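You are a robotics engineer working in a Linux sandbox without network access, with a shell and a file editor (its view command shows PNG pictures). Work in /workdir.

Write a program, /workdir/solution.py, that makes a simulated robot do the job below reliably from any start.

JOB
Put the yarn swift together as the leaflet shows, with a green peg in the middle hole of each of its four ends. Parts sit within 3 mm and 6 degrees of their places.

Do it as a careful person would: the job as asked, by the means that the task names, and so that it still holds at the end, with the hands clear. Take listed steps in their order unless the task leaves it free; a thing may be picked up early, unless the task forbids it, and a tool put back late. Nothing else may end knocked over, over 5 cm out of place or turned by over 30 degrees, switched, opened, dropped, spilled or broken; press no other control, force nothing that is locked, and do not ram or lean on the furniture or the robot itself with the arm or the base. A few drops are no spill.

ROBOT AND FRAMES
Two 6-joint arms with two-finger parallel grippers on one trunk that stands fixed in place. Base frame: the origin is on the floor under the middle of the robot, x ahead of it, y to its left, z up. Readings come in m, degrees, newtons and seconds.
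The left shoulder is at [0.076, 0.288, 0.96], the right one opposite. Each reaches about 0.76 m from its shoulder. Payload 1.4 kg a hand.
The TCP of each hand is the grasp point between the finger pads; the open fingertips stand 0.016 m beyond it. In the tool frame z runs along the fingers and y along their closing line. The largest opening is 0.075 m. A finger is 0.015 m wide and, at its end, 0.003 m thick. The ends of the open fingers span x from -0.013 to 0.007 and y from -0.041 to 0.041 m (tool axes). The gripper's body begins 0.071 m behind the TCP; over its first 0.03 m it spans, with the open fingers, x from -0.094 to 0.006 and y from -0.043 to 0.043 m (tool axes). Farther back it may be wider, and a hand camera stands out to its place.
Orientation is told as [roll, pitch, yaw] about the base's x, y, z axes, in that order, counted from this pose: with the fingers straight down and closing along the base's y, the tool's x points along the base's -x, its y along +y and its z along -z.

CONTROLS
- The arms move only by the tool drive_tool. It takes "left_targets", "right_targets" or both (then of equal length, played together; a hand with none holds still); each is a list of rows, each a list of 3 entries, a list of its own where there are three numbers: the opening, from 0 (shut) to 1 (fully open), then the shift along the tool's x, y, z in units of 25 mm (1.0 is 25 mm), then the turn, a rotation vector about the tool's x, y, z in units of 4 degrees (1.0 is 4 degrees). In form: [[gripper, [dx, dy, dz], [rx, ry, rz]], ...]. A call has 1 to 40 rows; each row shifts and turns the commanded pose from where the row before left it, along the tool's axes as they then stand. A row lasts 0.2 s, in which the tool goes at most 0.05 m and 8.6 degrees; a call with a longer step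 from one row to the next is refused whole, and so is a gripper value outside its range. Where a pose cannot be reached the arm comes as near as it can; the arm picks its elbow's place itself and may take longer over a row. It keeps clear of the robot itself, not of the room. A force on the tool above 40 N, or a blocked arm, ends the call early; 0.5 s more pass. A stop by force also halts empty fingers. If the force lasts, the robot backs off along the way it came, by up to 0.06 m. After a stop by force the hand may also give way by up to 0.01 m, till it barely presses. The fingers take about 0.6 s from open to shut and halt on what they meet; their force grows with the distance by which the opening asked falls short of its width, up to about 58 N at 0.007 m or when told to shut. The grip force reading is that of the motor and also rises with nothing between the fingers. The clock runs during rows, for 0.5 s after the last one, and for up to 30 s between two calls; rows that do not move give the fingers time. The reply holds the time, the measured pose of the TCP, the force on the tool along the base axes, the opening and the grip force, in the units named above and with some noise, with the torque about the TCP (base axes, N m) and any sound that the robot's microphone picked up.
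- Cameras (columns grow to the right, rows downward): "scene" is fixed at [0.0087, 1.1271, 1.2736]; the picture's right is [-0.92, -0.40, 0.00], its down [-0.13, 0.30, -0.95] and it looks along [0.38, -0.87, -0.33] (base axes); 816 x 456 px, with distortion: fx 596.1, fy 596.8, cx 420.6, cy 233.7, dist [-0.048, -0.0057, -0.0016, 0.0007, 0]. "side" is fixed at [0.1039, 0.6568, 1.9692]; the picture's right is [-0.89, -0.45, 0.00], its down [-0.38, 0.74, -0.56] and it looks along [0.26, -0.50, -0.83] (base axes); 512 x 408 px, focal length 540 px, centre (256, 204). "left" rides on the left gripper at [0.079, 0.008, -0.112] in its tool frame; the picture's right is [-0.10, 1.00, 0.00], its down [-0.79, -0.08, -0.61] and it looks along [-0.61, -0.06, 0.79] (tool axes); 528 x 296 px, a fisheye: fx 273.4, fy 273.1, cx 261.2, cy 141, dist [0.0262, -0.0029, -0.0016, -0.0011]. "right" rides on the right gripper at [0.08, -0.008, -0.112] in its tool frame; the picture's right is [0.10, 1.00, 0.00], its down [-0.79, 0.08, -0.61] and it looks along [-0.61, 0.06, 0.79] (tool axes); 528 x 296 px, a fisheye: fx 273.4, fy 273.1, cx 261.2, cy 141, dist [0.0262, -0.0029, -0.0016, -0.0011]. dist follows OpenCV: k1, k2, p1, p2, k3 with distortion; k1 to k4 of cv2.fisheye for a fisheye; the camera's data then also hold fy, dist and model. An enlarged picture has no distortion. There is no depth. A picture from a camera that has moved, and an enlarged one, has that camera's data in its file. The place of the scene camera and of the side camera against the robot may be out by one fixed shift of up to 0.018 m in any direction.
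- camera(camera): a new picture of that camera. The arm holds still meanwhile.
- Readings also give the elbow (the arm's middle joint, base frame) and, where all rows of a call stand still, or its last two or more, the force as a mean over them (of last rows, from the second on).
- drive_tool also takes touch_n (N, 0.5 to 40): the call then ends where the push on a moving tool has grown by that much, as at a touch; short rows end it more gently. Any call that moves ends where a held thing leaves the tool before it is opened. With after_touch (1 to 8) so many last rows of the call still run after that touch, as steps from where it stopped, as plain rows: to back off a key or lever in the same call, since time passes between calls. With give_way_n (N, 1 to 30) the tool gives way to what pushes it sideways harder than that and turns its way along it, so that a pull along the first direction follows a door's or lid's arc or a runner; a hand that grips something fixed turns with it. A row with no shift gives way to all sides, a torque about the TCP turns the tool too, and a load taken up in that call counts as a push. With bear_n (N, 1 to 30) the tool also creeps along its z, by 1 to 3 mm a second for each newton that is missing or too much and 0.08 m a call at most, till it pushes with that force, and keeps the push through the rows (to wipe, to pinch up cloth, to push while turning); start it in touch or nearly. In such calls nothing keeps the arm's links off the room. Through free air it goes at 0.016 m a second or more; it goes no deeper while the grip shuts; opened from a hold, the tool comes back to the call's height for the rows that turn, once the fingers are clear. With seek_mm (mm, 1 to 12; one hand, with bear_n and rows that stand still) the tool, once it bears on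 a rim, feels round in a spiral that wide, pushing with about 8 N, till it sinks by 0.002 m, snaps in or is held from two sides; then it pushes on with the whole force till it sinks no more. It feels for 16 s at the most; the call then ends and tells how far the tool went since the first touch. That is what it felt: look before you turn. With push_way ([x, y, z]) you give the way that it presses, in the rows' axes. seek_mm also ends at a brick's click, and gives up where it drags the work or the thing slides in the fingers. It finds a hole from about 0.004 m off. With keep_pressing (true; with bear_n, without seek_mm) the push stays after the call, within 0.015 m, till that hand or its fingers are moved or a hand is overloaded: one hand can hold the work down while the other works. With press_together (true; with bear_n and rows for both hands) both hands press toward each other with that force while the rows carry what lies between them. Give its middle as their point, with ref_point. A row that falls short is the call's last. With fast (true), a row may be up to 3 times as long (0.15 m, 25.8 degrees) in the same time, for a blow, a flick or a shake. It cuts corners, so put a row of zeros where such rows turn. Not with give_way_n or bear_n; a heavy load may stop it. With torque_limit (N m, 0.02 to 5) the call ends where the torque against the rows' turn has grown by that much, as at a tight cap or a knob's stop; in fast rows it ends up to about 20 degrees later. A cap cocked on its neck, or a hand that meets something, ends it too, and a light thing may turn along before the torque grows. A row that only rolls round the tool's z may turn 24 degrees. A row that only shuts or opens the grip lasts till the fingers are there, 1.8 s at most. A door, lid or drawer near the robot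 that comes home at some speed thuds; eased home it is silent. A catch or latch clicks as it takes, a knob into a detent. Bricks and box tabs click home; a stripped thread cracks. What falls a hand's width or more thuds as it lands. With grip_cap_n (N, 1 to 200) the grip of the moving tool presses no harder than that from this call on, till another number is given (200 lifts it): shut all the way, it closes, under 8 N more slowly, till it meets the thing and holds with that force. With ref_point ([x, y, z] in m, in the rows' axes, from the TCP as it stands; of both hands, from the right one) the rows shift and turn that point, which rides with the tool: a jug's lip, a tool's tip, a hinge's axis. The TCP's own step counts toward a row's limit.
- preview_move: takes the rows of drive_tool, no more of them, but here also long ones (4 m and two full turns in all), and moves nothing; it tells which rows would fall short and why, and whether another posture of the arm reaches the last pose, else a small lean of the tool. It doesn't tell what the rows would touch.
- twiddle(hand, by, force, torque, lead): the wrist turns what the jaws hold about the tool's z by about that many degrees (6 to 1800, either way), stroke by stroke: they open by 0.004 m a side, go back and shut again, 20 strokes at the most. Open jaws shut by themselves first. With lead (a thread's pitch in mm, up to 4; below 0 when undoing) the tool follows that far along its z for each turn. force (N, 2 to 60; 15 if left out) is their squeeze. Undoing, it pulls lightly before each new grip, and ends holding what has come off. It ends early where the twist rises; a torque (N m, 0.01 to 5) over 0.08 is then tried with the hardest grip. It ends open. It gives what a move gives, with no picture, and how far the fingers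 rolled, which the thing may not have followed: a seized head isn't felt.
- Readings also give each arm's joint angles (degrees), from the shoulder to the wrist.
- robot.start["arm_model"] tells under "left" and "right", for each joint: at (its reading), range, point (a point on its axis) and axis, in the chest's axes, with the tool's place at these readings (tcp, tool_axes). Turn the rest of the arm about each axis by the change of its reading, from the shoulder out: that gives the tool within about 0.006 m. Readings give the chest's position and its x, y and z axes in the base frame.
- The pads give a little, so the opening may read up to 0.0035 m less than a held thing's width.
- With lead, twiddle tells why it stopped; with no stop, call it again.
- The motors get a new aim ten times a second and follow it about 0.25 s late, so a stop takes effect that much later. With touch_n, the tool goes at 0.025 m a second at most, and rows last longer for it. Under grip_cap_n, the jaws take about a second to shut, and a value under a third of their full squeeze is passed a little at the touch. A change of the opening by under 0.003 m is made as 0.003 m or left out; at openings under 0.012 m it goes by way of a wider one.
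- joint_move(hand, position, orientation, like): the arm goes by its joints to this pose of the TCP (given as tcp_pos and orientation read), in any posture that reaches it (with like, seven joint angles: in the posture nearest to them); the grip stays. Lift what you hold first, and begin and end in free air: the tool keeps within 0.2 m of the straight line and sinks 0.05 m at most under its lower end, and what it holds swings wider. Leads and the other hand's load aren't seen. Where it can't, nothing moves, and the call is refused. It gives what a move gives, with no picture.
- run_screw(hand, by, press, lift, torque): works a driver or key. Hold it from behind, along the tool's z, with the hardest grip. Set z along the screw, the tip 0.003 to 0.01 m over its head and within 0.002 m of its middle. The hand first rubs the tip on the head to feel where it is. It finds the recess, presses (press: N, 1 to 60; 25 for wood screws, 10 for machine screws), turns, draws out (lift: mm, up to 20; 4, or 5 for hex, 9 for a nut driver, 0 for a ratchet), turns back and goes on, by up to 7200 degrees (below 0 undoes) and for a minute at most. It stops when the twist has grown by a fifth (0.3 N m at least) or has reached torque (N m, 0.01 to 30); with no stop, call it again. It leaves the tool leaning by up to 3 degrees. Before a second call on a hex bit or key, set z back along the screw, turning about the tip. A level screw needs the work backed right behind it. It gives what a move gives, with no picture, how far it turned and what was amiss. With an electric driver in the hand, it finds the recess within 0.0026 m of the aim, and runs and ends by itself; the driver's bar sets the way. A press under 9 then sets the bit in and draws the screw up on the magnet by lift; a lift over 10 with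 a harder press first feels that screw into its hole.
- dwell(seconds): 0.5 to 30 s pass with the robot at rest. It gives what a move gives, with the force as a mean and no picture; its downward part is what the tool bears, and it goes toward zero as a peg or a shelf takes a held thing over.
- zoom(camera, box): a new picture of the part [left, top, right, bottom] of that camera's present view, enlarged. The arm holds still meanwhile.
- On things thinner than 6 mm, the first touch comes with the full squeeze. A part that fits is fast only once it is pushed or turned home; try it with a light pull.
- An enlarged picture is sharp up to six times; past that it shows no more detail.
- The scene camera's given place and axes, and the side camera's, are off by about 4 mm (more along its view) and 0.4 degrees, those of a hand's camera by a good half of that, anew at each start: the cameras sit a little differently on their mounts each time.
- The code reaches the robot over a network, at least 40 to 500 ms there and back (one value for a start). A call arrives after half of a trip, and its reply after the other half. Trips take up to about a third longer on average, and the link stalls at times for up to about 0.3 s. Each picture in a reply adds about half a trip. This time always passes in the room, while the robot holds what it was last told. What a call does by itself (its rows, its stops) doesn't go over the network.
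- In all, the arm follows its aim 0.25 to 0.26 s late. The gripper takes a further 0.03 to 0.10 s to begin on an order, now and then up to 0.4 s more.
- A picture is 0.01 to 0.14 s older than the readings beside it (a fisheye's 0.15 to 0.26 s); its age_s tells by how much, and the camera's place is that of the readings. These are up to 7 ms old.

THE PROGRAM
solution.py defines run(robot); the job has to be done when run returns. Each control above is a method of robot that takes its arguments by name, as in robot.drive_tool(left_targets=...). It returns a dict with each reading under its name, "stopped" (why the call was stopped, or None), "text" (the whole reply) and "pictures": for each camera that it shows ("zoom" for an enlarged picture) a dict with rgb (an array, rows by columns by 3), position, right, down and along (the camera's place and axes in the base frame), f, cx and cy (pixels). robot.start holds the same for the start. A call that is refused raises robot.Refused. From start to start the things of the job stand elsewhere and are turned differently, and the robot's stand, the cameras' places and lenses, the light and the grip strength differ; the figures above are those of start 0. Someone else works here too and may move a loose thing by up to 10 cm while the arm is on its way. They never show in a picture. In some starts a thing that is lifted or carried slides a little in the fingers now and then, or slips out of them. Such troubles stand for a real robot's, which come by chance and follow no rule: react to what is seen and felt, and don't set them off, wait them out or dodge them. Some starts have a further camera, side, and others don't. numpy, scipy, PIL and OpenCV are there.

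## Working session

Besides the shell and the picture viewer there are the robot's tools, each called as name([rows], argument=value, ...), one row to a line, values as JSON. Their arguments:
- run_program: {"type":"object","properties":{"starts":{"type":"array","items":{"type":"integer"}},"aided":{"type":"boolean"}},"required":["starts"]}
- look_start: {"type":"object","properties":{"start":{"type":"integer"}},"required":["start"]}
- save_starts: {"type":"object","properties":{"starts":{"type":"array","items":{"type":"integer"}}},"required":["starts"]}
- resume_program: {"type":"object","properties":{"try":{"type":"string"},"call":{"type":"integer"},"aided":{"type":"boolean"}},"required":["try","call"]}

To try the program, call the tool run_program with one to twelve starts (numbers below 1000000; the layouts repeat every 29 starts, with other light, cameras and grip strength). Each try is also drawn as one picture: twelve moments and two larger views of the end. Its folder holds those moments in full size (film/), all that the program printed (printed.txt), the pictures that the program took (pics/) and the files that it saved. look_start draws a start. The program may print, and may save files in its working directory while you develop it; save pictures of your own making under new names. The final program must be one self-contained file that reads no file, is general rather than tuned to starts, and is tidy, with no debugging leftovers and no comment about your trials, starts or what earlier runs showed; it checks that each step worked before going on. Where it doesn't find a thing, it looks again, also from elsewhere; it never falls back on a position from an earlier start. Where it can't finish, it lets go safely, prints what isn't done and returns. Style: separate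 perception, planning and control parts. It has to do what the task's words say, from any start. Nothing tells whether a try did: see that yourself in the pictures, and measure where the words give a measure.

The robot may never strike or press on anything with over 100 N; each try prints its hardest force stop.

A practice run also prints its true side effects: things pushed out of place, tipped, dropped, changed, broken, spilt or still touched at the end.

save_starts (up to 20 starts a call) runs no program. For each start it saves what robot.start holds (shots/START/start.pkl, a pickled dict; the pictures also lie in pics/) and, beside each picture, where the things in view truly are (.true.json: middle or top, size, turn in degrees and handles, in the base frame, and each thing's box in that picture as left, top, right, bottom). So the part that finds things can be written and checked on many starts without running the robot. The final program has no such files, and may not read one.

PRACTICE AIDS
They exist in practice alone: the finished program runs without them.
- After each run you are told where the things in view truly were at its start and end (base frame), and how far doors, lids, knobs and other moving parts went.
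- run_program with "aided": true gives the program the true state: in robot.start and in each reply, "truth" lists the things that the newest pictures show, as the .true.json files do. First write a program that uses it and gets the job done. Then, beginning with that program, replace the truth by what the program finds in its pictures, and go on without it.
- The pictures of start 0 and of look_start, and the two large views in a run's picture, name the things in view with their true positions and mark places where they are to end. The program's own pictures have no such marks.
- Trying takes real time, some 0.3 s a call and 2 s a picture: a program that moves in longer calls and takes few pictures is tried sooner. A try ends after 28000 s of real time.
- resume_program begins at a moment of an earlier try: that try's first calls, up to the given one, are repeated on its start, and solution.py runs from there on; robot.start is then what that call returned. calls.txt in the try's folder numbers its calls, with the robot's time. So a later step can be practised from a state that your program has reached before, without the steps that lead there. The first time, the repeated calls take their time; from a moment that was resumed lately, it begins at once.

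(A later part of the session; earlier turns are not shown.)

```bash
cd /workdir && cat src/e_job.py
```

```text
SURVEY_POINTS = [(0.45, 0.3), (0.45, 0.03), (0.58, 0.32), (0.72, 0.4), (0.6, 0.05), (0.36, 0.28), (0.33, 0.03)]


class Unfinished(Exception):
    """The job cannot be taken any further."""


@dataclass
class Load:
    """What the working hand holds."""
    name: str
    plan: Transfer
    pose: np.ndarray    # in the tool frame
    origin: np.ndarray  # the tool's pose when it took the part


class Workplace:
    """The two hands, what they know of the table, and their ways of moving and looking about."""

    def __init__(self, robot):
        self.hands = {side: Hand(robot, side) for side in SIDES}
        self.arms = [hand.arm for hand in self.hands.values()]
        self.scene = Scene()
        self.reckoning = Reckoning(self.arms, self.scene)
        self.hand = None    # the hand at work; the other one waits aside
        self.helper = None  # or steadies the swift
        self.load = None

    def travel(self, goal):
        hand, load, points = self.hand, self.load, np.zeros((0, 3))
        if load:
            points = carry(load.pose, self.scene.things[load.name].shape.edges["point"][::3])
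        hand.move(*plan_route(hand.arm, hand.pose, goal, hand.opening, points, self.scene.obstacles(load and load.name)))

    def park(self):
        if self.hand:
            self.travel(rest_pose(self.hand.side))
        self.hand = None

    def dismiss_helper(self):
        helper, self.helper, self.scene.helper = self.helper, None, []
        if helper:
            helper.set_opening(0.04)
            helper.move(raised(helper.pose, 0.09), pace=0.012)
            helper.move(rest_pose(helper.side))

    def use(self, side):
        if self.hand is not self.hands[side]:
            self.park()
            self.hand = self.hands[side]
        return self.hand

    def look(self, view=WIDE_VIEW, unsure=(), missing=(), swift_lost=False, far=False):
        """Takes a picture, updates the scene and the arms' models; returns the names seen.

        Unless it looks far, it leaves out distant things that were once seen from nearer.
        """
        scene, hand, load = self.scene, self.hand, self.load
        picture = hand.picture(self.reckoning, view)
        if load:
            shape = scene.things[load.name].shape
            doubt = spread((0.4, 1), 0.5, (0.7, 1.5), 0.7 if shape.boxes else 0.01)
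            scene.things[load.name] = Item(shape, picture.tool @ load.pose, doubt, True, inverse(load.pose)[:3, 3])
        sighting = Sighting(picture, scene)
        if swift_lost:
            sighting.find_swift()
        new = [name for name in missing if sighting.discover(name)]
        scene.things.update(sighting.items)
        limit = FARTHEST_VIEW if far else 0.55
        near = [name for name, item in scene.things.items() if name not in BOARDS and not item.held
                and picture.remoteness(item.place) < max(limit, 1.2 * item.remoteness)]
        guesses = {name: scene.expected(name) for name in scene.things if name in new + near or load and name == load.name}
        for name in unsure:
            guess = scene.expected(name)
            guesses[name] = replace(guess, spread=spread(3, 3, 3, 3 if guess.shape.boxes else 0.01))
        for name in [*new, *unsure]:
            if name not in scene.built:
                self.reckoning.forget(name)
        sighting.confirm(guesses, unsure)
        self.reckoning.learn(hand.arm, hand.read, sighting.picture.tool, sighting.items, guesses)
        motion = hand.pose @ inverse(sighting.picture.tool)
        scene.update({name: item.moved(motion) for name, item in sighting.items.items()}, unsure)
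        if load and load.name in sighting.items:
            load.pose = inverse(hand.pose) @ scene.things[load.name].pose
        return set(sighting.items)

    def missing(self):
        return [name for name in SHAPES if name not in self.scene.things]

    def survey(self, least=0):
        """Looks the table over with both hands until every thing is found."""
        views = itertools.product((0, 35, -35), SURVEY_POINTS, ("right", "left"))
        for count, (swing, (x, y), side) in enumerate(views):
            if count >= least and not self.missing():
                return
            hand = self.use(side)
            self.travel(overview(hand.arm, (x, y * SIDES[side]), swing))
            self.look(missing=self.missing(), far=True)
        raise Unfinished("could not find the " + ", ".join(self.missing()))

    def lose(self, name, place):
        self.scene.built.pop(name, None)
        self.scene.things.pop(name)
        self.scene.lost[name] = place

    def search(self, name):
        """Looks for a thing that is no longer where it was: nearby first, then all over."""
        for swing in (0, 40, -40):
            self.travel(overview(self.hand.arm, self.scene.lost[name], swing))
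            if name in self.look(missing=[name], far=True):
                return
        self.survey()

    def views_of_swift(self, unsure=()):
        """Looks at the swift from side after side, even if it was shifted or its arms have spun; yields the names seen."""
        scene = self.scene
        wanted = [name for name in (*FEET, *ARMS) if name in scene.built and name not in unsure]
        for swing in (0, 35, -35, 65, -65):
            self.travel(overview(self.hand.arm, scene.swift[:3, 3], swing))
            for swift_lost in (False, True):
                before = scene.swift, scene.spin
                seen = self.look(unsure=unsure, swift_lost=swift_lost, far=True)
                if wanted[-1] in seen and len(seen & set(wanted)) >= min(2, len(wanted)):
                    yield seen
                    break
                scene.swift, scene.spin = before
                scene.arrange(scene.built)

    def search_swift(self):
        if not any(self.views_of_swift()):
            raise Unfinished("could not find the swift")


# ======================================================================================
# The job
# ======================================================================================

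@dataclass(eq=False)
class Step:
    """A part and where it belongs."""
    name: str
    place: np.ndarray   # the part's final pose, in the frame of its host
    host: str           # the part that it goes into; None for the swift's axis or the table
    gate: float         # its height over that place where it meets the pin or the hole
    opposite: str = None    # the peg at the other end of the same arm


@dataclass
class Misfit:
    """How a part stands to its seat."""
    height: float
    miss: np.ndarray    # of its leading end from the seat's axis, along the room's x and y
    lean: float
    twist: float

    @classmethod
    def of(cls, item, seat):
        local = inverse(seat) @ item.pose
        end = carry(local, (0, 0, -TENON_LENGTH * (item.shape is PEG))) * (1, 1, 0)
        return cls(local[2, 3], (seat[:3, :3] @ end)[:2], lean_of(local),
                   abs(wrap(yaw_of(local), 180)) if item.shape.boxes else 0.0)


class Builder(Workplace):
    """Takes the parts one by one and fits them."""

    def seat(self, step):
        """The part's place on its host as that was last seen."""
        return (self.scene.things[step.host].pose if step.host else self.scene.swift) @ step.place

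    @staticmethod
    def hosts(step):
        """The parts that show where the seat is."""
        return {step.host} if step.host else set(FEET)

    def level_seat(self, step, turned=0.0):
        """The part's place with the swift at rest, and its arms turned on by this much."""
        swift = self.scene.swift
        rest = self.scene.place_of(step.host) if step.host else swift
        return swift @ turn("z", turned) @ inverse(swift) @ rest @ step.place

    def seats(self, step):
        """Where the hand has to bring the part: a peg also turns the arms back square."""
        return [self.level_seat(step, turned) for turned in (0.0, -self.scene.spin)[:1 + (step.name in PEGS)]]

    def tool_at(self, seat, height):
        """The tool pose that holds the load this high over the seat."""
        return raised(seat, height) @ turn("z", self.load.plan.seat_spin) @ inverse(self.load.pose)

    # ---- taking and letting go

    def spot_again(self, name):
        """Makes sure that a thing is still where the hand is going."""
        if name not in self.look():
            self.hand.move(raised(self.hand.pose, 0.03))
            self.lose(name, self.scene.things[name].place)
            raise Mishap(f"the {name} is not where it was")

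    def reach_for(self, name, plan):
        """Brings the open fingers round the part, looking before every step."""
        hand, grip, things = self.use(plan.side), plan.grip, self.scene.things
        things[name] = replace(things[name], pose=things[name].pose @ turn("z", plan.spin))
        clear, lined_up = grip.depth + 0.012, False
        hand.set_opening(grip.opening)
        self.travel(raised(things[name].pose @ grip.tool, clear + 0.04))
        for count in range(16):
            if lined_up:
                self.look()     # from this low the part may be hard to make out
            else:
                self.spot_again(name)
            grasp = things[name].pose @ grip.tool
            off = (hand.pose - grasp)[:3, 3]
            aside, angle = np.hypot(*off[:2]), apart(hand.pose, grasp)[1]
            if np.linalg.norm(off) < 0.0018 + 0.0002 * count and angle < 2 + 0.1 * count:
                return
            if aside > 0.015 and off[2] < clear - 0.005:
                hand.nudge(raised(hand.pose, clear - off[2]))
            lined_up = off[2] < clear + 0.01 and aside < 0.0045 and angle < 4
            hand.nudge(raised(grasp, 0.0 if lined_up else clear))
        raise Mishap(f"the hand did not get to the {name}")

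    def take(self, name, plan, lift=True):
        self.reach_for(name, plan)
        hand, scene = self.hand, self.scene
        item = scene.things[name]
        load = Load(name, plan, inverse(hand.pose) @ item.pose, hand.pose)
        hand.set_opening(0.0)
        if abs(hand.opening - plan.grip.width) > 0.005:
            hand.set_opening(plan.grip.opening)
            raise Mishap(f"the fingers did not close on the {name}")
        self.load = load
        if item.shape is SEATED_PEG:
            scene.things[name] = replace(item, shape=PEG)
            if item.place[2] < TABLE + SOCKET_TOP + 0.005:
                scene.sockets.append(Item(SOCKET, item.pose))
        if lift:
            hand.move(raised(hand.pose, 0.04), pace=0.008)
        if name in self.watch_load():
            offset = carry(load.pose, plan.grip.tool[:3, 3])[1]
            hand.recentre(offset)
            load.pose = shift(y=-offset) @ load.pose

    def holds(self):
        return self.hand.opening > self.load.plan.grip.width - 0.008

    def watch_load(self, view=WIDE_VIEW):
        """Looks at the held part and what is around it; returns the names seen."""
        if not self.holds():
            raise Mishap(f"the {self.load.name} has slipped out")
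        return self.look(view)

    def let_go(self):
        hand, name, grip, things = self.hand, self.load.name, self.load.plan.grip, self.scene.things
        shape, pose = things[name].shape, hand.pose @ self.load.pose
        things[name] = Item(SEATED_PEG if shape is PEG and lean_of(pose) < 45 else shape, pose)
        self.load = None
        hand.set_opening(grip.opening)
        hand.move(raised(hand.pose, grip.depth + 0.04), pace=0.012)

    def set_down(self, place):
        """Sets the held part on the table, lets go of it and sees where it has come to rest."""
        name = self.load.name
        self.travel(self.tool_at(place, 0.03))
        for _ in range(6):
            self.watch_load()
            height = self.scene.things[name].place[2] - place[2, 3]
            if height < 0.0015:
                break
            self.hand.nudge(self.tool_at(place, 0.004 if height > 0.015 else -0.002))
        self.let_go()
        if name not in self.look(unsure=[name]):
            self.lose(name, place[:3, 3])

    def drag(self, name, plan):
        """Draws a flat part nearer with the shut fingertips."""
        hand, things = self.use(plan.side), self.scene.things

        def touch(height):
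            return shift(*things[name].place + height * UP) @ plan.tool

        hand.set_opening(0.0)
        self.travel(touch(0.06))
        for height in (0.02, 0.006, 0.005):
            self.look()
            hand.nudge(touch(height))
        hand.nudge(touch(-0.007))
        hand.nudge(shift(*plan.way) @ touch(-0.007), touching=True)
        hand.move(raised(hand.pose, 0.05), pace=0.012)
        hand.set_opening(FULL_OPENING)
        self.lose(name, things[name].place + plan.way)

    def fetch(self, step):
        """Takes a part for fitting or, if it lies badly for that, brings it to lie better."""
        name, scene, seats, started = step.name, self.scene, self.seats(step), self.is_started(step)
        plan = plan_transfer(self.arms, scene.things[name], seats, scene.besides(name))
        if not started and (not plan or plan.cost > CLASH):
            relay = plan_relay(self.arms, scene, name, seats)
            if relay:
                self.take(name, relay[1])
                return self.set_down(relay[0])
        if plan:
            return self.take(name, plan, lift=not started)
        drag = plan_drag(self.arms, scene, name)
        if not drag:
            raise Unfinished(f"the {name} is out of reach")
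        self.drag(name, drag)

    # ---- fitting

    def measure(self, step, close=True):
        """The held part's misfit, from one picture that shows both the part and its seat."""
        view = WIDE_VIEW
        if close and step.name in PEGS:
            around = carry(self.seat(step), corners((-0.04, -0.04, 0), (0.04, 0.04, 0)))
            view = self.hand.view_of(np.r_[around, carry(self.hand.pose @ self.load.pose, [(0, 0, PEG_LENGTH + 0.005)])])
        for view in (view, WIDE_VIEW):
            seen = self.watch_load(view)
            if step.name in seen and seen & self.hosts(step):
                return Misfit.of(self.scene.things[step.name], self.seat(step))
        if step.name in seen:
            raise SwiftLost("the swift is not where it was")
        raise Mishap(f"the {step.name} cannot be made out between the fingers")

    def steady(self, step):
        """Has the other hand hold the peg at the other end of the arm.

        An arm tips at a light touch, and as it springs back it shakes the loose pegs out.
        """
        scene, worker, load = self.scene, self.hand, self.load
        plan = plan_hold(self.arms, load.plan, self.level_seat(step), scene.things[step.opposite],
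                         scene.besides(step.name, step.opposite))
        if not plan:
            return
        self.hand = self.helper = self.hands[plan.side]
        self.load = None
        try:
            self.reach_for(step.opposite, plan)
            self.helper.set_opening(0.0)
            scene.helper = [Item(HAND, self.helper.pose)]
        finally:
            self.hand, self.load = worker, load

    def approach(self, step):
        """Brings the held part near its seat, to where the camera has a free view of the pin or hole."""
        load, scene = self.load, self.scene
        shape = scene.things[step.name].shape
        load.plan.seat_spin = best_spin(self.hand.arm, self.seats(step), load.plan.grip, grips_for(shape)[1],
                                        scene.besides(step.name))[1]
        if step.opposite in scene.built:
            self.steady(step)
        if step.name in PEGS:
            self.travel(self.tool_at(self.level_seat(step), step.gate + PEG_LENGTH + 0.015))
            return self.measure(step, close=False)
        poses = [self.tool_at(self.seat(step), step.gate + 0.025) @ shift(y=aside)
                 for aside in ((0.04, -0.04) if step.gate else (0.0,))]
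        self.travel(max(poses, key=lambda pose: min(self.hand.arm.margin(pose), 1000 * nearest_gap(
            carry(pose @ load.pose, shape.edges["point"]), scene.besides(step.name, *BOARDS, *scene.built)))))
        return self.measure(step)

    def hover(self, step, aim, misfit):
        """Brings the held part to rest just over its gate, with its leading end at the aim."""
        for count in range(20):
            height = misfit.height - step.gate
            off = np.linalg.norm(misfit.miss - aim)
            if 0.0015 < height < 0.007 and off < 0.0006 + 0.0001 * count and max(misfit.lean, misfit.twist) < 1.5:
                return
            goal = max(0.0045, 0.25 * height, min(0.012, 0.5 * off))
            self.hand.nudge(shift(*aim) @ self.tool_at(self.level_seat(step), step.gate + goal), pace=0.013)
            misfit = self.measure(step)
        raise Mishap(f"the hand did not come to rest over the {step.name}'s place")

    def dive(self, step, aim):
        """Lowers the hovering part and coaxes it down the bevel; returns how it stands then."""
        push, goal, touching, stalled, last = aim, -0.004, False, 0, np.inf
        for _ in range(8):
            self.hand.nudge(shift(*push) @ self.tool_at(self.seat(step), step.gate + goal), pace=0.015, touching=touching)
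            if stalled:
                self.hand.stir(0.001 + 0.0015 * stalled)
            misfit = self.measure(step)
            height, off = misfit.height - step.gate, misfit.miss - aim
            touching, on_flat = height < 0.0012, height > -0.0005
            stalled, last = (stalled + 1) * (touching and height > last - 0.0003), height
            if height < -0.0055 or on_flat and (stalled or np.linalg.norm(off) > 0.002) or stalled > 2:
                break
            push, goal = (push - off, height - 0.005) if touching else (aim, -0.004)
        return misfit

    def thread(self, step, misfit):
        """Gets the held part started on the pin or in its hole."""
        aim = np.zeros(2)
        for _ in range(10):
            self.hover(step, aim, misfit)
            misfit = self.dive(step, aim)
            height, off = misfit.height - step.gate, np.linalg.norm(misfit.miss)
            if height < -0.0055:
                return
            if -0.0005 < height < 0.0012:   # on the flat, so it is farther off than the bevel is wide
                aim = 0.7 * aim - 0.6 * unit(misfit.miss) * max(0.0, PIN_BEVEL + 0.0005 - off)
            self.hand.nudge(raised(self.hand.pose, 0.009 - min(height, 0.0)), touching=height < 0.0012)
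            misfit = self.measure(step)
        raise Unfinished(f"the {step.name} would not go in")

    def sink(self, step):
        """Lowers the held part the rest of the way along the pin and presses it home."""
        height = Misfit.of(self.scene.things[step.name], self.seat(step)).height
        for _ in range(8):
            self.hand.nudge(self.tool_at(self.seat(step), max(height - 0.022, -0.003)), touching=True)
            if height < 0.019:
                self.hand.press(self.seat(step)[:3, 3], 3.5)
            height = self.measure(step).height
            if height < 0.002:
                return

    def plug_in(self, step):
        """Lowers a peg into its hole by small steps and, unless the arms are held, turns them square with it."""
        scene, stalls = self.scene, 0
        for count in range(80):
            misfit = self.measure(step)
            above = Misfit.of(scene.things[step.name], self.level_seat(step)).height
            gap, tipped, askew = misfit.height - step.gate, misfit.height - above, 0.0 if self.helper else scene.spin
            if misfit.height < 0.0022 and tipped < 0.0007 and abs(askew) < 1.5:
                return
            lined_up = np.linalg.norm(misfit.miss) < (0.0007 + 0.00002 * count if gap > 0.0005 else 0.0015)
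            stalls = (stalls + 1) * (tipped > 0.0009 and misfit.height > 0.0022)
            if gap > 0.0035 or gap > -0.0004 and not (lined_up and misfit.lean < 2):
                goal = step.gate + max(0.002, 0.25 * gap)
            elif stalls:
                goal = above if tipped < 0.002 else misfit.height - 0.0008
            elif gap > -0.002:
                goal = min(above, step.gate) - 0.0011
            else:
                goal = max(0.001, above - 0.003)
            wiggle = (-1)**stalls * min(0.0005 * max(stalls - 1, 0), 0.002)
            seat = self.level_seat(step, -np.clip(askew, -5, 5) * (gap < -0.006)) @ shift(wiggle)
            self.hand.nudge(self.tool_at(seat, goal), pace=0.013 if gap > 0.0035 else 0.003)
        raise Unfinished(f"the {step.name} would not go in")

    def deliver(self, step):
        """Fits the held part, lets go of it and checks that it sits."""
        scene, name = self.scene, step.name
        if not step.gate:
            return self.set_down(self.seat(step))
        misfit = None if self.is_started(step) else self.approach(step)
        try:
            if name in PEGS:
                self.plug_in(step)
            else:
                if misfit:
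                    self.thread(step, misfit)
                self.sink(step)
        except Mishap:
            if not self.is_started(step):   # once it is in, pulling it out again could upset the swift
                raise
        self.let_go()
        scene.built[name] = scene.built.get(step.host, np.eye(4)) @ step.place
        self.dismiss_helper()
        self.inspect([step], self.look(unsure=[name]))

    def is_started(self, step):
        """Whether the part is on the pin or in its hole."""
        misfit = Misfit.of(self.scene.things[step.name], self.seat(step))
        return misfit.height < step.gate - 0.004 and misfit.height > -0.004 and np.linalg.norm(misfit.miss) < 0.005

    def sits(self, step):
        item, seat = self.scene.things[step.name], self.seat(step)
        misfit = Misfit.of(item, seat)
        if not step.gate:
            return abs(misfit.height) < 0.004 and np.linalg.norm(misfit.miss) < 0.01 and misfit.lean < 3
        off, sight = item.place - seat[:3, 3], unit(item.place - (self.hand.pose @ self.hand.mount)[:3, 3])
        return np.linalg.norm(off - 0.5 * (off @ sight) * sight) < 0.0027 and misfit.lean < 4.5

    def inspect(self, steps, seen=frozenset()):
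        """Looks at parts that should be in place, unless they were just seen there; strikes off those that are not."""
        scene, astray = self.scene, {}

        def unproven(steps, seen):
            shown = [step for step in steps if step.name in seen and seen & self.hosts(step) - {step.name}]
            astray.update({step.name: scene.things[step.name] for step in shown})
            return [step for step in steps if step not in shown or not self.sits(step)]

        steps = unproven(steps, seen)
        if steps:
            self.hand.wait(3.0)
            for seen in itertools.islice(self.views_of_swift(unsure=[step.name for step in steps]), 3):
                steps = unproven(steps, seen)
                if not steps:
                    break
        for step in steps:
            self.lose(step.name, scene.things[step.name].place)
            if step.name in astray:
                scene.things[step.name] = astray[step.name]

    def recover(self):
        """After a mishap: notes a part that has left the fingers, and gets the hand clear."""
        hand, load = self.hand, self.load
        if load and not self.holds():
            self.load = None
            self.lose(load.name, (hand.pose @ load.pose)[:3, 3])
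            hand.set_opening(load.plan.grip.opening)
        hand.move(raised(hand.pose, max(0.0, TABLE + 0.16 - hand.pose[2, 3])), pace=0.012)
        self.dismiss_helper()

    def perform(self, step):
        """Goes on with a part from however things stand, until it is in its place."""
        name, scene, swift_lost = step.name, self.scene, False
        for _ in range(12):
            try:
                if swift_lost:
                    self.search_swift()
                    swift_lost = False
                if not self.load:
                    if name in self.missing():
                        self.search(name)
                    if name in scene.built or not step.gate and self.sits(step):
                        return
                    self.fetch(step)
                if self.load:
                    self.deliver(step)
            except Mishap as mishap:
                print(f"Trying again: {mishap}.")
                swift_lost |= isinstance(mishap, SwiftLost)
                self.recover()
        raise Unfinished(f"the {name} does not sit in its place")

    # ---- the leaflet's steps

    def peg_steps(self):
        """The pegs, nearest first, each with its hole."""
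        scene = self.scene
        holes = [(shift(way * PEG_HOLE, 0, BAR_HEIGHT / 2), arm) for arm in ARMS for way in (-1, 1)]
        pegs = sorted(PEGS, key=lambda name: np.linalg.norm(scene.things[name].place - scene.swift[:3, 3]))
        order = plan_pegs(self.arms, scene, pegs, [scene.place_of(arm) @ place for place, arm in holes])
        return [Step(name, *holes[k], TENON_LENGTH, pegs[order.index(k ^ 1)]) for name, k in zip(pegs, order)]

    def set_base(self):
        scene = self.scene
        scene.swift = plan_site(self.arms, scene)
        self.perform(Step("base", np.eye(4), None, 0.0))
        base = scene.things["base"]
        scene.swift = level(*base.place[:2], TABLE + BAR_HEIGHT / 2, yaw_of(base.pose))
        scene.built["base"] = np.eye(4)

    def build(self):
        scene = self.scene
        if not scene.built:
            for side in SIDES:
                self.use(side)
            self.survey(least=4)
            self.set_base()
        self.perform(Step("cross foot", turn("z", 90), None, PIN_TOP))
        self.perform(Step("disc", shift(z=DISC_SEAT), None, PIN_TOP - BAR_HEIGHT / 2))
        self.perform(Step("lower arm", shift(z=ARM_SEAT), None, PIN_TOP - ARM_SEAT + BAR_HEIGHT / 2))
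        self.perform(Step("upper arm", turn("z", 90), "lower arm", PIN_TOP - ARM_SEAT))
        steps = self.steps = getattr(self, "steps", None) or self.peg_steps()
        for _ in range(6):
            for step in steps:
                self.perform(step)
            self.inspect(steps)
            if abs(scene.spin) > 3:
                scene.built.pop(steps[-1].name, None)
            if all(name in scene.built for name in PEGS):
                return
        raise Unfinished("the pegs do not stay in their places")

    def withdraw(self):
        """Puts back whatever the hand still holds, and parks it."""
        if self.load:
            self.travel(raised(self.load.origin, 0.03))
            self.hand.nudge(self.load.origin)
            self.let_go()
        self.dismiss_helper()
        self.park()


def run(robot):
    builder = Builder(robot)
    try:
        builder.build()
        print("The yarn swift is together.")
    except (Unfinished, Mishap, robot.Refused) as reason:
        print(f"Not finished: {reason}.")
    try:
        builder.withdraw()
    except (Mishap, robot.Refused) as reason:
        print(f"The hands are not parked: {reason}.")
```

```bash
cd /workdir && cat src/c_planning.py src/d_control.py
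```

```text
# ======================================================================================
# Planning
# ======================================================================================

SIDES = {"left": 1, "right": -1}
PEG_HOLE = HOLE_OFFSETS[1]
DISC_SEAT = (BAR_HEIGHT + DISC_HEIGHT) / 2
ARM_SEAT = BAR_HEIGHT + DISC_HEIGHT
CLASH = 100.0           # the cost from which on a plan may touch something on its way
SHIFTING_COST = 15.0    # what it takes to be worth moving the base before building on it


@dataclass
class Grip:
    """A way to hold a part."""
    tool: np.ndarray    # the tool's pose in the part's frame
    width: float
    opening: float      # of the fingers on the way to the part and away from it
    depth: float        # how far the fingertips reach down past the part's top
    cost: float
    fine: bool = True   # whether the part can be fitted in this grip, and not only be shifted


@dataclass
class Transfer:
    """How one hand takes a part, turned by spin about its axis, and sets it down again."""
    side: str
    grip: Grip
    spin: float
    seat_spin: float
    cost: float


@dataclass
class Drag:
    """How one hand draws a part over the table with its shut fingertips."""
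    side: str
    tool: np.ndarray    # the tool's pose, from the part's place along the room's axes
    way: np.ndarray


def on_fingertips(tool):
    """The tool's pose, shifted so that the lowest corner of the fingertips is at the origin."""
    z, rear, front, _ = FINGER_SECTIONS[0]
    return shift(*-min(carry(tool, [(rear, 0, z), (front, 0, z)]), key=lambda corner: corner[2])) @ tool


def grip_at(x, tip_height, tilt):
    """The tool pose whose lowest fingertip corner is at this height."""
    return shift(x, 0, tip_height + on_fingertips(pointing(tilt))[2, 3]) @ pointing(tilt)


def grips_for(shape):
    """The grips that suit a part, and the turns about its axis that leave it the same."""
    if shape is DISC:
        return [Grip(grip_at(-0.012 * np.sin(np.radians(tilt)) - 0.002, -0.0035, tilt), 2 * DISC_RADIUS, 0.066,
                     0.01, (tilt / 12)**2, fine=tilt < 30) for tilt in (5, 15, 22, 28, 35, 42, 47)], range(0, 360, 15)
    if shape is SEATED_PEG:
        return [Grip(grip_at(0.0, PEG_LENGTH - depth, tilt), 2 * PEG_RADIUS, 0.04, depth,
                     ((tilt - 15) / 10)**2 + 100 * (0.05 - depth))
                for tilt in (10, 20, 28, 35, 42) for depth in (0.05, 0.03)], range(0, 360, 15)
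    if shape is PEG:    # lying; fingers that lean toward the tenon can stand it up
        return [Grip(inverse(LYING) @ grip_at(0.065, -0.0055, tilt), 2 * PEG_RADIUS, 0.036, 0.014,
                     abs(tilt + 32) / 10, fine=tilt < -20) for tilt in (-32, -25, -10, 5, 20, 35)], range(0, 360, 10)
    return [Grip(grip_at(-offset, -0.0045, tilt), BAR_WIDTH, 0.052, 0.014,
                 ((tilt - 15) / 9)**2 + 700 * (offset - 0.048))
            for tilt in (5, 15, 25, 35) for offset in (0.048, 0.065)], (0, 180)


def reach_cost(margin):
    return np.where(margin > 2, np.maximum(38 - margin, 0)**2 / 30, np.inf)


def crowding_cost(tool, opening, things):
    """The cost of having the hand close to things; beyond CLASH if it would touch them."""
    fingers, body = (carry(tool, points) for points in gripper_points(opening))
    boards, others = ([item for item in things if (item.shape is BOARD) == flat] for flat in (True, False))
    floor = min(fingers[:, 2].min() - TABLE, nearest_gap(fingers, boards), body[:, 2].min() - TABLE, nearest_gap(body, boards))
    gap = min(nearest_gap(fingers, others), nearest_gap(body, others) - 0.005, 10 * floor)
    return 2000 * max(0.0, 0.012 - gap) if gap > 0 else CLASH - 5000 * gap


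def best_spin(arm, poses, grip, spins, things):
    """The cheapest way to have the tool at a part in the first pose, and go on to the others: cost and spin."""
    tools = np.array([[pose @ turn("z", spin) @ grip.tool for spin in spins] for pose in poses])
    costs = reach_cost(np.minimum(arm.margin(tools), arm.margin(raised(tools, 0.05))).min(axis=0))
    costs = costs + 0.02 * abs(arm.read_joints(tools[0])[0][:, 5])
    costs[tools[0, :, 2, 3] - abs(tools[0, :, 2, 1]) * grip.opening < TABLE] = np.inf
    best = (np.inf, 0.0)
    for k in np.argsort(costs):
        if costs[k] < best[0]:
            best = min(best, (costs[k] + crowding_cost(tools[0, k], grip.opening, things), spins[k]))
    return best


def plan_transfer(arms, item, seats, things, fitting=True):
    """The easiest way for one hand to bring the item to the first seat and on to the others, or None."""
    grips, spins = grips_for(item.shape)
    best = None
    for arm, grip in itertools.product(arms, [grip for grip in grips if grip.fine or not fitting]):
        take, spin = best_spin(arm, [item.pose], grip, spins, things)
        if take + grip.cost < (best.cost if best else 2 * CLASH):
            put, seat_spin = best_spin(arm, seats, grip, spins, things)
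            if take + put + grip.cost < (best.cost if best else 2 * CLASH):
                best = Transfer(arm.side, grip, spin, seat_spin, take + put + grip.cost)
    return best


def plan_hold(arms, transfer, seat, peg, things):
    """How the other hand can hold a seated peg while this transfer ends at the seat, or None."""
    busy = Item(HAND, seat @ turn("z", transfer.seat_spin) @ transfer.grip.tool)
    plan = plan_transfer([arm for arm in arms if arm.side != transfer.side], peg, [peg.pose], things + [busy])
    return plan if plan and plan.cost < CLASH else None


def plan_pegs(arms, scene, pegs, seats):
    """The order in which these pegs best go to the seats, of which the first and the last two share an arm.

    The first two pegs go into different arms, so that each can be held while its arm gets the other one.
    """
    @functools.cache
    def cost(seat, filled):
        name, seated = pegs[len(filled)], {k: Item(SEATED_PEG, seats[k]) for k in filled}
        things = scene.besides(*pegs[:len(filled) + 1])
        transfer = plan_transfer(arms, scene.things[name], [seats[seat]], things + list(seated.values()))
        if not transfer or len(filled) < 2:
            return transfer.cost if transfer else 3 * CLASH
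        opposite = seated.pop(seat ^ 1)
        hold = plan_hold(arms, transfer, seats[seat], opposite, things + list(seated.values()))
        return transfer.cost + (0.5 * hold.cost if hold else CLASH)

    return min((order for order in itertools.permutations(range(4)) if order[0] ^ 1 != order[1]),
               key=lambda order: sum(cost(seat, frozenset(order[:k])) for k, seat in enumerate(order)))


def table_points(scene, inset, step):
    """Points that are surely well on the table: those within the span of the two boards."""
    rim = np.concatenate([carry(board.pose, board.shape.edges["point"]) for board in scene.boards()])
    span = cv2.convexHull(rim[:, :2].astype(np.float32))
    return [(x, y) for x in np.arange(0.3, 0.66, step) for y in np.arange(-0.27, 0.28, step)
            if cv2.pointPolygonTest(span, (x, y), True) > inset]


def plan_relay(arms, scene, name, seats):
    """A place from which the part can be taken for fitting, and the transfer to there; or None."""
    item, things = scene.things[name], scene.besides(name)
    points = item.shape.edges["point"][::3]
    middle = shift(*np.mean(item.shape.bounds(), axis=0))
    attitude = (LYING if item.shape.colour == GREEN else np.eye(4)) @ inverse(middle)
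    yaws, rest = range(0, 360, 360 if item.shape is DISC else 45), TABLE - carry(attitude, points)[:, 2].min()
    places = [level(x, y, rest, yaw) @ attitude for x, y in table_points(scene, 0.05, 0.04) for yaw in yaws]
    places = [place for place in places if nearest_gap(carry(place, points) * (1, 1, 0) + (TABLE + 0.003) * UP, things) > 0.02]
    if item.shape is PEG and lean_of(item.pose) > 86:
        places += [swayed((item.pose @ middle)[:3, 3], np.radians([0, 0, 0, 0, 0, yaw])) @ item.pose for yaw in yaws[1:]]
    onward = [plan_transfer(arms, replace(item, pose=place), seats, things) for place in places]
    best = (2 * CLASH, None)
    for cost, k in sorted((plan.cost, k) for k, plan in enumerate(onward) if plan and plan.cost < CLASH):
        transfer = cost < best[0] and plan_transfer(arms, item, [places[k]], things, fitting=False)
        if transfer and cost + transfer.cost < best[0]:
            best = cost + transfer.cost, (places[k], transfer)
    return best[1]


def plan_drag(arms, scene, name):
    """How to draw a flat part that is too far off for a grip nearer to an arm, or None."""
    item, things = scene.things[name], scene.besides(name)
    arm = min(arms, key=lambda arm: np.linalg.norm(item.place - ARM_ROOT[arm.side]))
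    away = (item.place - ARM_ROOT[arm.side]) * (1, 1, 0)
    bearing = np.degrees(np.arctan2(away[1], away[0]))
    rim = carry(raised(item.pose, 0.002), item.shape.edges["point"][::3])
    ways = [np.zeros(3)]
    for aside in (0, 20, -20, 40, -40, 60, -60):
        steps = -np.arange(0.005, 0.13, 0.005)[:, None] * turn("z", bearing + aside)[:3, 0]
        ways += itertools.takewhile(lambda way: nearest_gap(rim + way, things) > 0.002, steps)
    way = min(ways, key=lambda way: np.linalg.norm(away + way) + 0.1 * np.linalg.norm(way))
    touch = shift(*0.012 * unit(way)) @ level(0, 0, rim[:, 2].max() - 0.002 - item.place[2], bearing)

    def cost(tool):
        tools = [shift(*item.place + share * way) @ tool for share in (0, 1)]
        return sum(reach_cost(arm.margin(raised(pose, 0.02))) + crowding_cost(pose, 0.0, things) for pose in tools)

    tool = min((touch @ on_fingertips(pointing(tilt) @ turn("z", spin))
                for tilt in range(40, 70, 4) for spin in (-90, -75, -60, 60, 75, 90)), key=cost)
    return Drag(arm.side, tool, way) if np.linalg.norm(way) > 0.01 and cost(tool) < CLASH else None


def footprint(half_length, step=0.02):
    """Points around a bar that lies along x."""
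    xs = np.linspace(-half_length, half_length, round(2 * half_length / step) + 1)
    return np.array([(x, y, 0) for x in xs for y in (-BAR_WIDTH / 2, BAR_WIDTH / 2)])


def site_costs(sites, bar_arm, peg_arm, boards, loose):
    """What it would cost to build the swift with its base at each of these poses."""
    def cheapest(arm, seats, shape, spins):
        costs = [reach_cost(arm.margin(raised(seats @ turn("z", spin) @ grip.tool, 0.04))) + grip.cost
                 for grip in grips_for(shape)[0] for spin in spins]
        return np.min(costs, axis=0)

    costs = sum(2 * cheapest(bar_arm, sites @ level(0, 0, ARM_SEAT, yaw), FOOT, (0, 180)) for yaw in (0, 90))
    for yaw in range(0, 360, 90):
        holes = (sites @ turn("z", yaw) @ shift(PEG_HOLE, 0, ARM_SEAT + BAR_HEIGHT / 2))[:, :3, 3]
        away = holes - ARM_ROOT[peg_arm.side]
        seats = np.tile(np.eye(4), (len(sites), 1, 1))
        seats[:, :3, 3] = holes
        seats[:, :3, :3] = Rotation.from_rotvec(np.outer(np.arctan2(away[:, 1], away[:, 0]), UP)).as_matrix()
        costs = costs + cheapest(peg_arm, seats, SEATED_PEG, (0,))
    bar = footprint(FOOT_LENGTH / 2)
    cross = np.r_[bar, carry(turn("z", 90), bar)]
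    feet = (cross @ sites[:, :3, :3].transpose(0, 2, 1) + sites[:, None, :3, 3]).reshape(-1, 3)
    gaps = [np.ones(len(feet))]
    for item in boards + loose:
        feet[:, 2] = item.place[2] - 0.002 * (item.shape is BOARD)
        gaps.append(item.shape.distance(carry(inverse(item.pose), feet)) - 0.02 * (item.shape is DISC))
    gap = np.min(gaps, axis=0).reshape(len(sites), -1).min(axis=1)
    return costs + np.where(gap > 0.012, 1000 * np.maximum(0.03 - gap, 0), np.inf)


def plan_site(arms, scene):
    """Where to build: the base's own pose, or a pose between the boards that suits both arms."""
    base, boards = scene.things["base"], scene.boards()
    loose = scene.besides("base", *BOARDS)
    bar_arm, peg_arm = sorted(arms, key=lambda arm: -SIDES[arm.side] * scene.things["cross foot"].place[1])
    sites = np.array([level(x, y, TABLE + BAR_HEIGHT / 2, yaw)
                      for x, y in table_points(scene, 0.115, 0.015) for yaw in range(0, 180, 15)])
    costs = site_costs(np.r_[base.pose[None], sites], bar_arm, peg_arm, boards, loose)
    outside = np.linalg.norm(sites[:, :3, 3] - base.place, axis=1).min() > 0.02
    best = (costs[0] + CLASH * outside, None)
    for k in np.argsort(costs[1:])[:40]:
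        if costs[k + 1] + SHIFTING_COST < best[0]:
            transfer = plan_transfer(arms, base, [sites[k]], scene.besides("base"))
            if transfer:
                best = min(best, (costs[k + 1] + SHIFTING_COST + 0.2 * transfer.cost, k), key=lambda pair: pair[0])
    return base.pose if best[1] is None else sites[best[1]]


def rest_pose(side):
    return level(0.24, 0.34 * SIDES[side], TABLE + 0.28) @ pointing(10)


def overview(arm, point, swing=0.0):
    """A tool pose from which the hand's camera has the surroundings of the point in clear view."""
    away = np.subtract(point[:2], ARM_ROOT[arm.side][:2])
    target = level(*point[:2], TABLE + 0.04, np.degrees(np.arctan2(away[1], away[0])) + swing)
    poses = np.array([target @ pointing(tilt) @ turn("y", -sight) @ shift(z=-distance) @ turn("y", sight)
                      @ shift(*-CAMERA_PLACE) for distance in (0.45, 0.4, 0.35) for sight in (17, 11)
                      for tilt in (25, 20, 30, 15, 10, 38)])
    poses = poses[poses[:, 2, 3] > TABLE + 0.19]
    return poses[np.argmax(np.minimum(arm.margin(poses), 11))]


def blend(side, start, end, shares):
    """Poses on the straight line between two, turning as the joints would."""
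    first, last = joints_of(side, np.array([start, end]))[0]
    poses = [forward(side, first + share * (last - first)) for share in shares]
    return [rigid(pose[:3, :3], start[:3, 3] + share * (end - start)[:3, 3]) for pose, share in zip(poses, shares)]


def plan_route(arm, start, goal, opening, load, things):
    """Waypoints to the goal: straight if the way is free, else as little higher as needed."""
    points = np.concatenate([*gripper_points(opening), load])

    def gap(poses):
        return nearest_gap(np.concatenate([carry(pose, points) for pose in poses]), things)

    needed = min(0.018, 0.9 * gap([start]), 0.9 * gap([goal]))
    for lift in np.arange(0.0, 0.2, 0.02):
        height = min(start[2, 3], goal[2, 3]) + lift
        first, last = (raised(pose, max(0.0, height - pose[2, 3])) for pose in (start, goal))
        if gap(blend(arm.side, first, last, np.linspace(0, 1, 25))) >= needed:
            break
    return [first, last, goal]


# ======================================================================================
# Control
# ======================================================================================

ROW_SHIFT, ROW_TURN, ROWS_PER_CALL = 0.025, 4.0, 40
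LARGEST_LAG = spread(12, 25, 3, 3)
WIDE_VIEW = np.radians([-41, -31, 41, 31])


class Mishap(Exception):
    """A step went wrong in a way that calls for a fresh look and another go."""


class SwiftLost(Mishap):
    """The swift is not where it was last seen."""


class Hand:
    """One arm with its gripper and camera; all poses are true ones, as far as they are known."""

    def __init__(self, robot, side):
        self.robot, self.side, self.arm = robot, side, ArmModel(side)
        self._note(robot.start)
        shot = robot.start["pictures"][side]
        self.focal, self.centre, self.size = shot["f"], (shot["cx"], shot["cy"]), shot["rgb"].shape[1::-1]
        self.mount = self.told_mount = inverse(self.read) @ camera_pose(shot)
        self.aim, self.order = self.read, min(1.0, self.opening / FULL_OPENING)
        self.lag, self.trail, self.gains = np.zeros(6), np.zeros(6), None

    def _note(self, reply):
        angles = reply[f"{self.side}_orientation"]
        self.read = rigid(Rotation.from_euler("xyz", angles, degrees=True).as_matrix() @ FINGERS_DOWN,
                          reply[f"{self.side}_tcp_pos"])
        self.opening = reply[f"{self.side}_gripper_width"]

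    @property
    def pose(self):
        return self.arm.true_pose(self.read)

    def _drive(self, aims, **options):
        """Sends the commanded pose through the aims."""
        aims = [self.aim, *aims, aims[-1]]
        steps = [untwist(inverse(first) @ second) for first, second in zip(aims, aims[1:])]
        rows = [[self.order, (step[:3] / ROW_SHIFT).tolist(), (np.degrees(step[3:]) / ROW_TURN).tolist()]
                for step in steps]
        for step in np.diff(joints_of(self.side, np.array(aims))[0], axis=0):
            self.trail = np.clip(self.trail + step, -JOINT_PLAY, JOINT_PLAY)
        for first in range(0, len(rows), ROWS_PER_CALL):
            reply = self.robot.drive_tool(**{f"{self.side}_targets": rows[first:first + ROWS_PER_CALL]}, **options)
            self._note(reply)
            if reply["stopped"]:
                self.aim = self.read
                raise Mishap(f"the {self.side} hand was stopped ({reply['stopped']})")
        self.aim = aims[-1]

    def _glide(self, waypoints, pace):
        """Rows' aims through the waypoints, easing in and out of each leg.

        The arm strays from its readings where the joints' errors change quickly, so it goes slowly there.
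        """
        aims, start, shares = [], self.aim, np.linspace(0, 1, 9)
        for end in waypoints:
            poses = blend(self.side, start, end, shares)
            joints, errors = joints_of(self.side, np.array(poses))[0], [self.arm.joint_errors(pose) for pose in poses]
            steps = np.c_[np.array([apart(*pair) for pair in zip(poses, poses[1:])]) / (pace, 4),
                          np.diff(joints, axis=0) / 4.5, np.diff(errors, axis=0) / 0.6]
            rows = np.r_[0, np.cumsum(abs(steps).max(axis=1))]
            count = int(np.ceil(rows[-1] - 0.01))
            eased = rows[-1] * (1 - np.cos(np.pi * np.arange(1, count) / max(count, 1))) / 2
            aims += blend(self.side, start, end, np.interp(eased, rows, shares)) + [end] * (count > 0)
            start = end
        return aims or [start]

    def move(self, *waypoints, pace=0.025):
        """Goes through free air; ends within a few millimetres of the last waypoint."""
        for _ in range(2):
            self._drive(self._glide([self.arm.read_pose(pose) for pose in waypoints], pace))
            if np.all(abs(sway_between(self.read, self.aim)) < LARGEST_LAG):
                return
            self.aim, waypoints = self.read, waypoints[-1:]     # the robot has cut a row short

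    def nudge(self, goal, pace=0.008, touching=False):
        """Goes to a pose nearby, making up for the arm's sag and for the play of joints that turn back."""
        start = joints_of(self.side, self.aim)[0] - self.trail
        if not touching:
            self.lag = np.clip(sway_between(self.read, forward(self.side, start)), -2 * LARGEST_LAG, 2 * LARGEST_LAG)
        goal = self.arm.read_pose(goal)
        end = joints_of(self.side, swayed(goal[:3, 3], self.lag) @ goal)[0]
        trail = np.where(abs(end - start) > JOINT_PLAY / 4, np.sign(end - start) * JOINT_PLAY, self.trail)
        self._drive(self._glide([forward(self.side, joints + trail) for joints in (start, end)], pace))

    def give(self, point):
        """The motion by which the soft arm yields to one newton that pushes up at the point."""
        joints, tip = joints_of(self.side, self.read)[0], self.pose[:3, 3]
        slopes = np.array([sway_between(self.read, forward(self.side, joints + 0.01 * step)) for step in np.eye(6)])
        slopes /= np.radians(0.01)
        return slopes.T @ (slopes @ np.r_[UP, np.cross(point - tip, UP)] / JOINT_STIFFNESS)

    def press(self, point, force):
        """Pushes straight down at the point with about this force, and lets up again."""
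        low = swayed(self.aim[:3, 3], -force * self.give(point)) @ self.aim
        self._drive(blend(self.side, self.aim, low, [0.2, 0.4, 0.6, 0.8, 1, 1, 1, 0.6, 0.3, 0]))

    def stir(self, radius):
        """Circles sideways about the present aim, to free a part that rests on a rim."""
        angles = np.radians(np.arange(0, 481, 40))
        self._drive([shift(radius * np.cos(angle), radius * np.sin(angle)) @ self.aim for angle in angles] + [self.aim])

    def set_opening(self, opening):
        self.order = opening / FULL_OPENING
        self._drive([self.aim] * 3)

    def wait(self, seconds):
        self._note(self.robot.dwell(seconds=seconds))

    def view_of(self, points):
        """The angles, left, top, right and bottom, within which the camera sees the points."""
        local = carry(inverse(self.pose @ self.mount), points)
        angles = unit(local[:, :2]) * np.arctan2(np.hypot(local[:, 0], local[:, 1]), local[:, 2])[:, None]
        return np.r_[angles.min(axis=0) - 0.05, angles.max(axis=0) + 0.05]

    def picture(self, reckoning, view):
        box = np.clip(view * self.focal + np.tile(self.centre, 2), 0, np.tile(self.size, 2))
        shot = self.robot.zoom(camera=self.side, box=[int(edge) for edge in box])["pictures"]["zoom"]
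        self.read = camera_pose(shot) @ inverse(self.told_mount)
        picture = Picture(shot, self.mount, *reckoning.expect(self.arm, self.read), self.opening, self.gains)
        self.gains = picture.gains
        return picture

    def recentre(self, offset):
        """Takes in that the camera shows the middle of the jaws this far along the tool's y."""
        self.mount = shift(y=-offset) @ self.mount
        self.arm.errors[self.arm.TOOL] += (0, 1000 * offset, 0)
```

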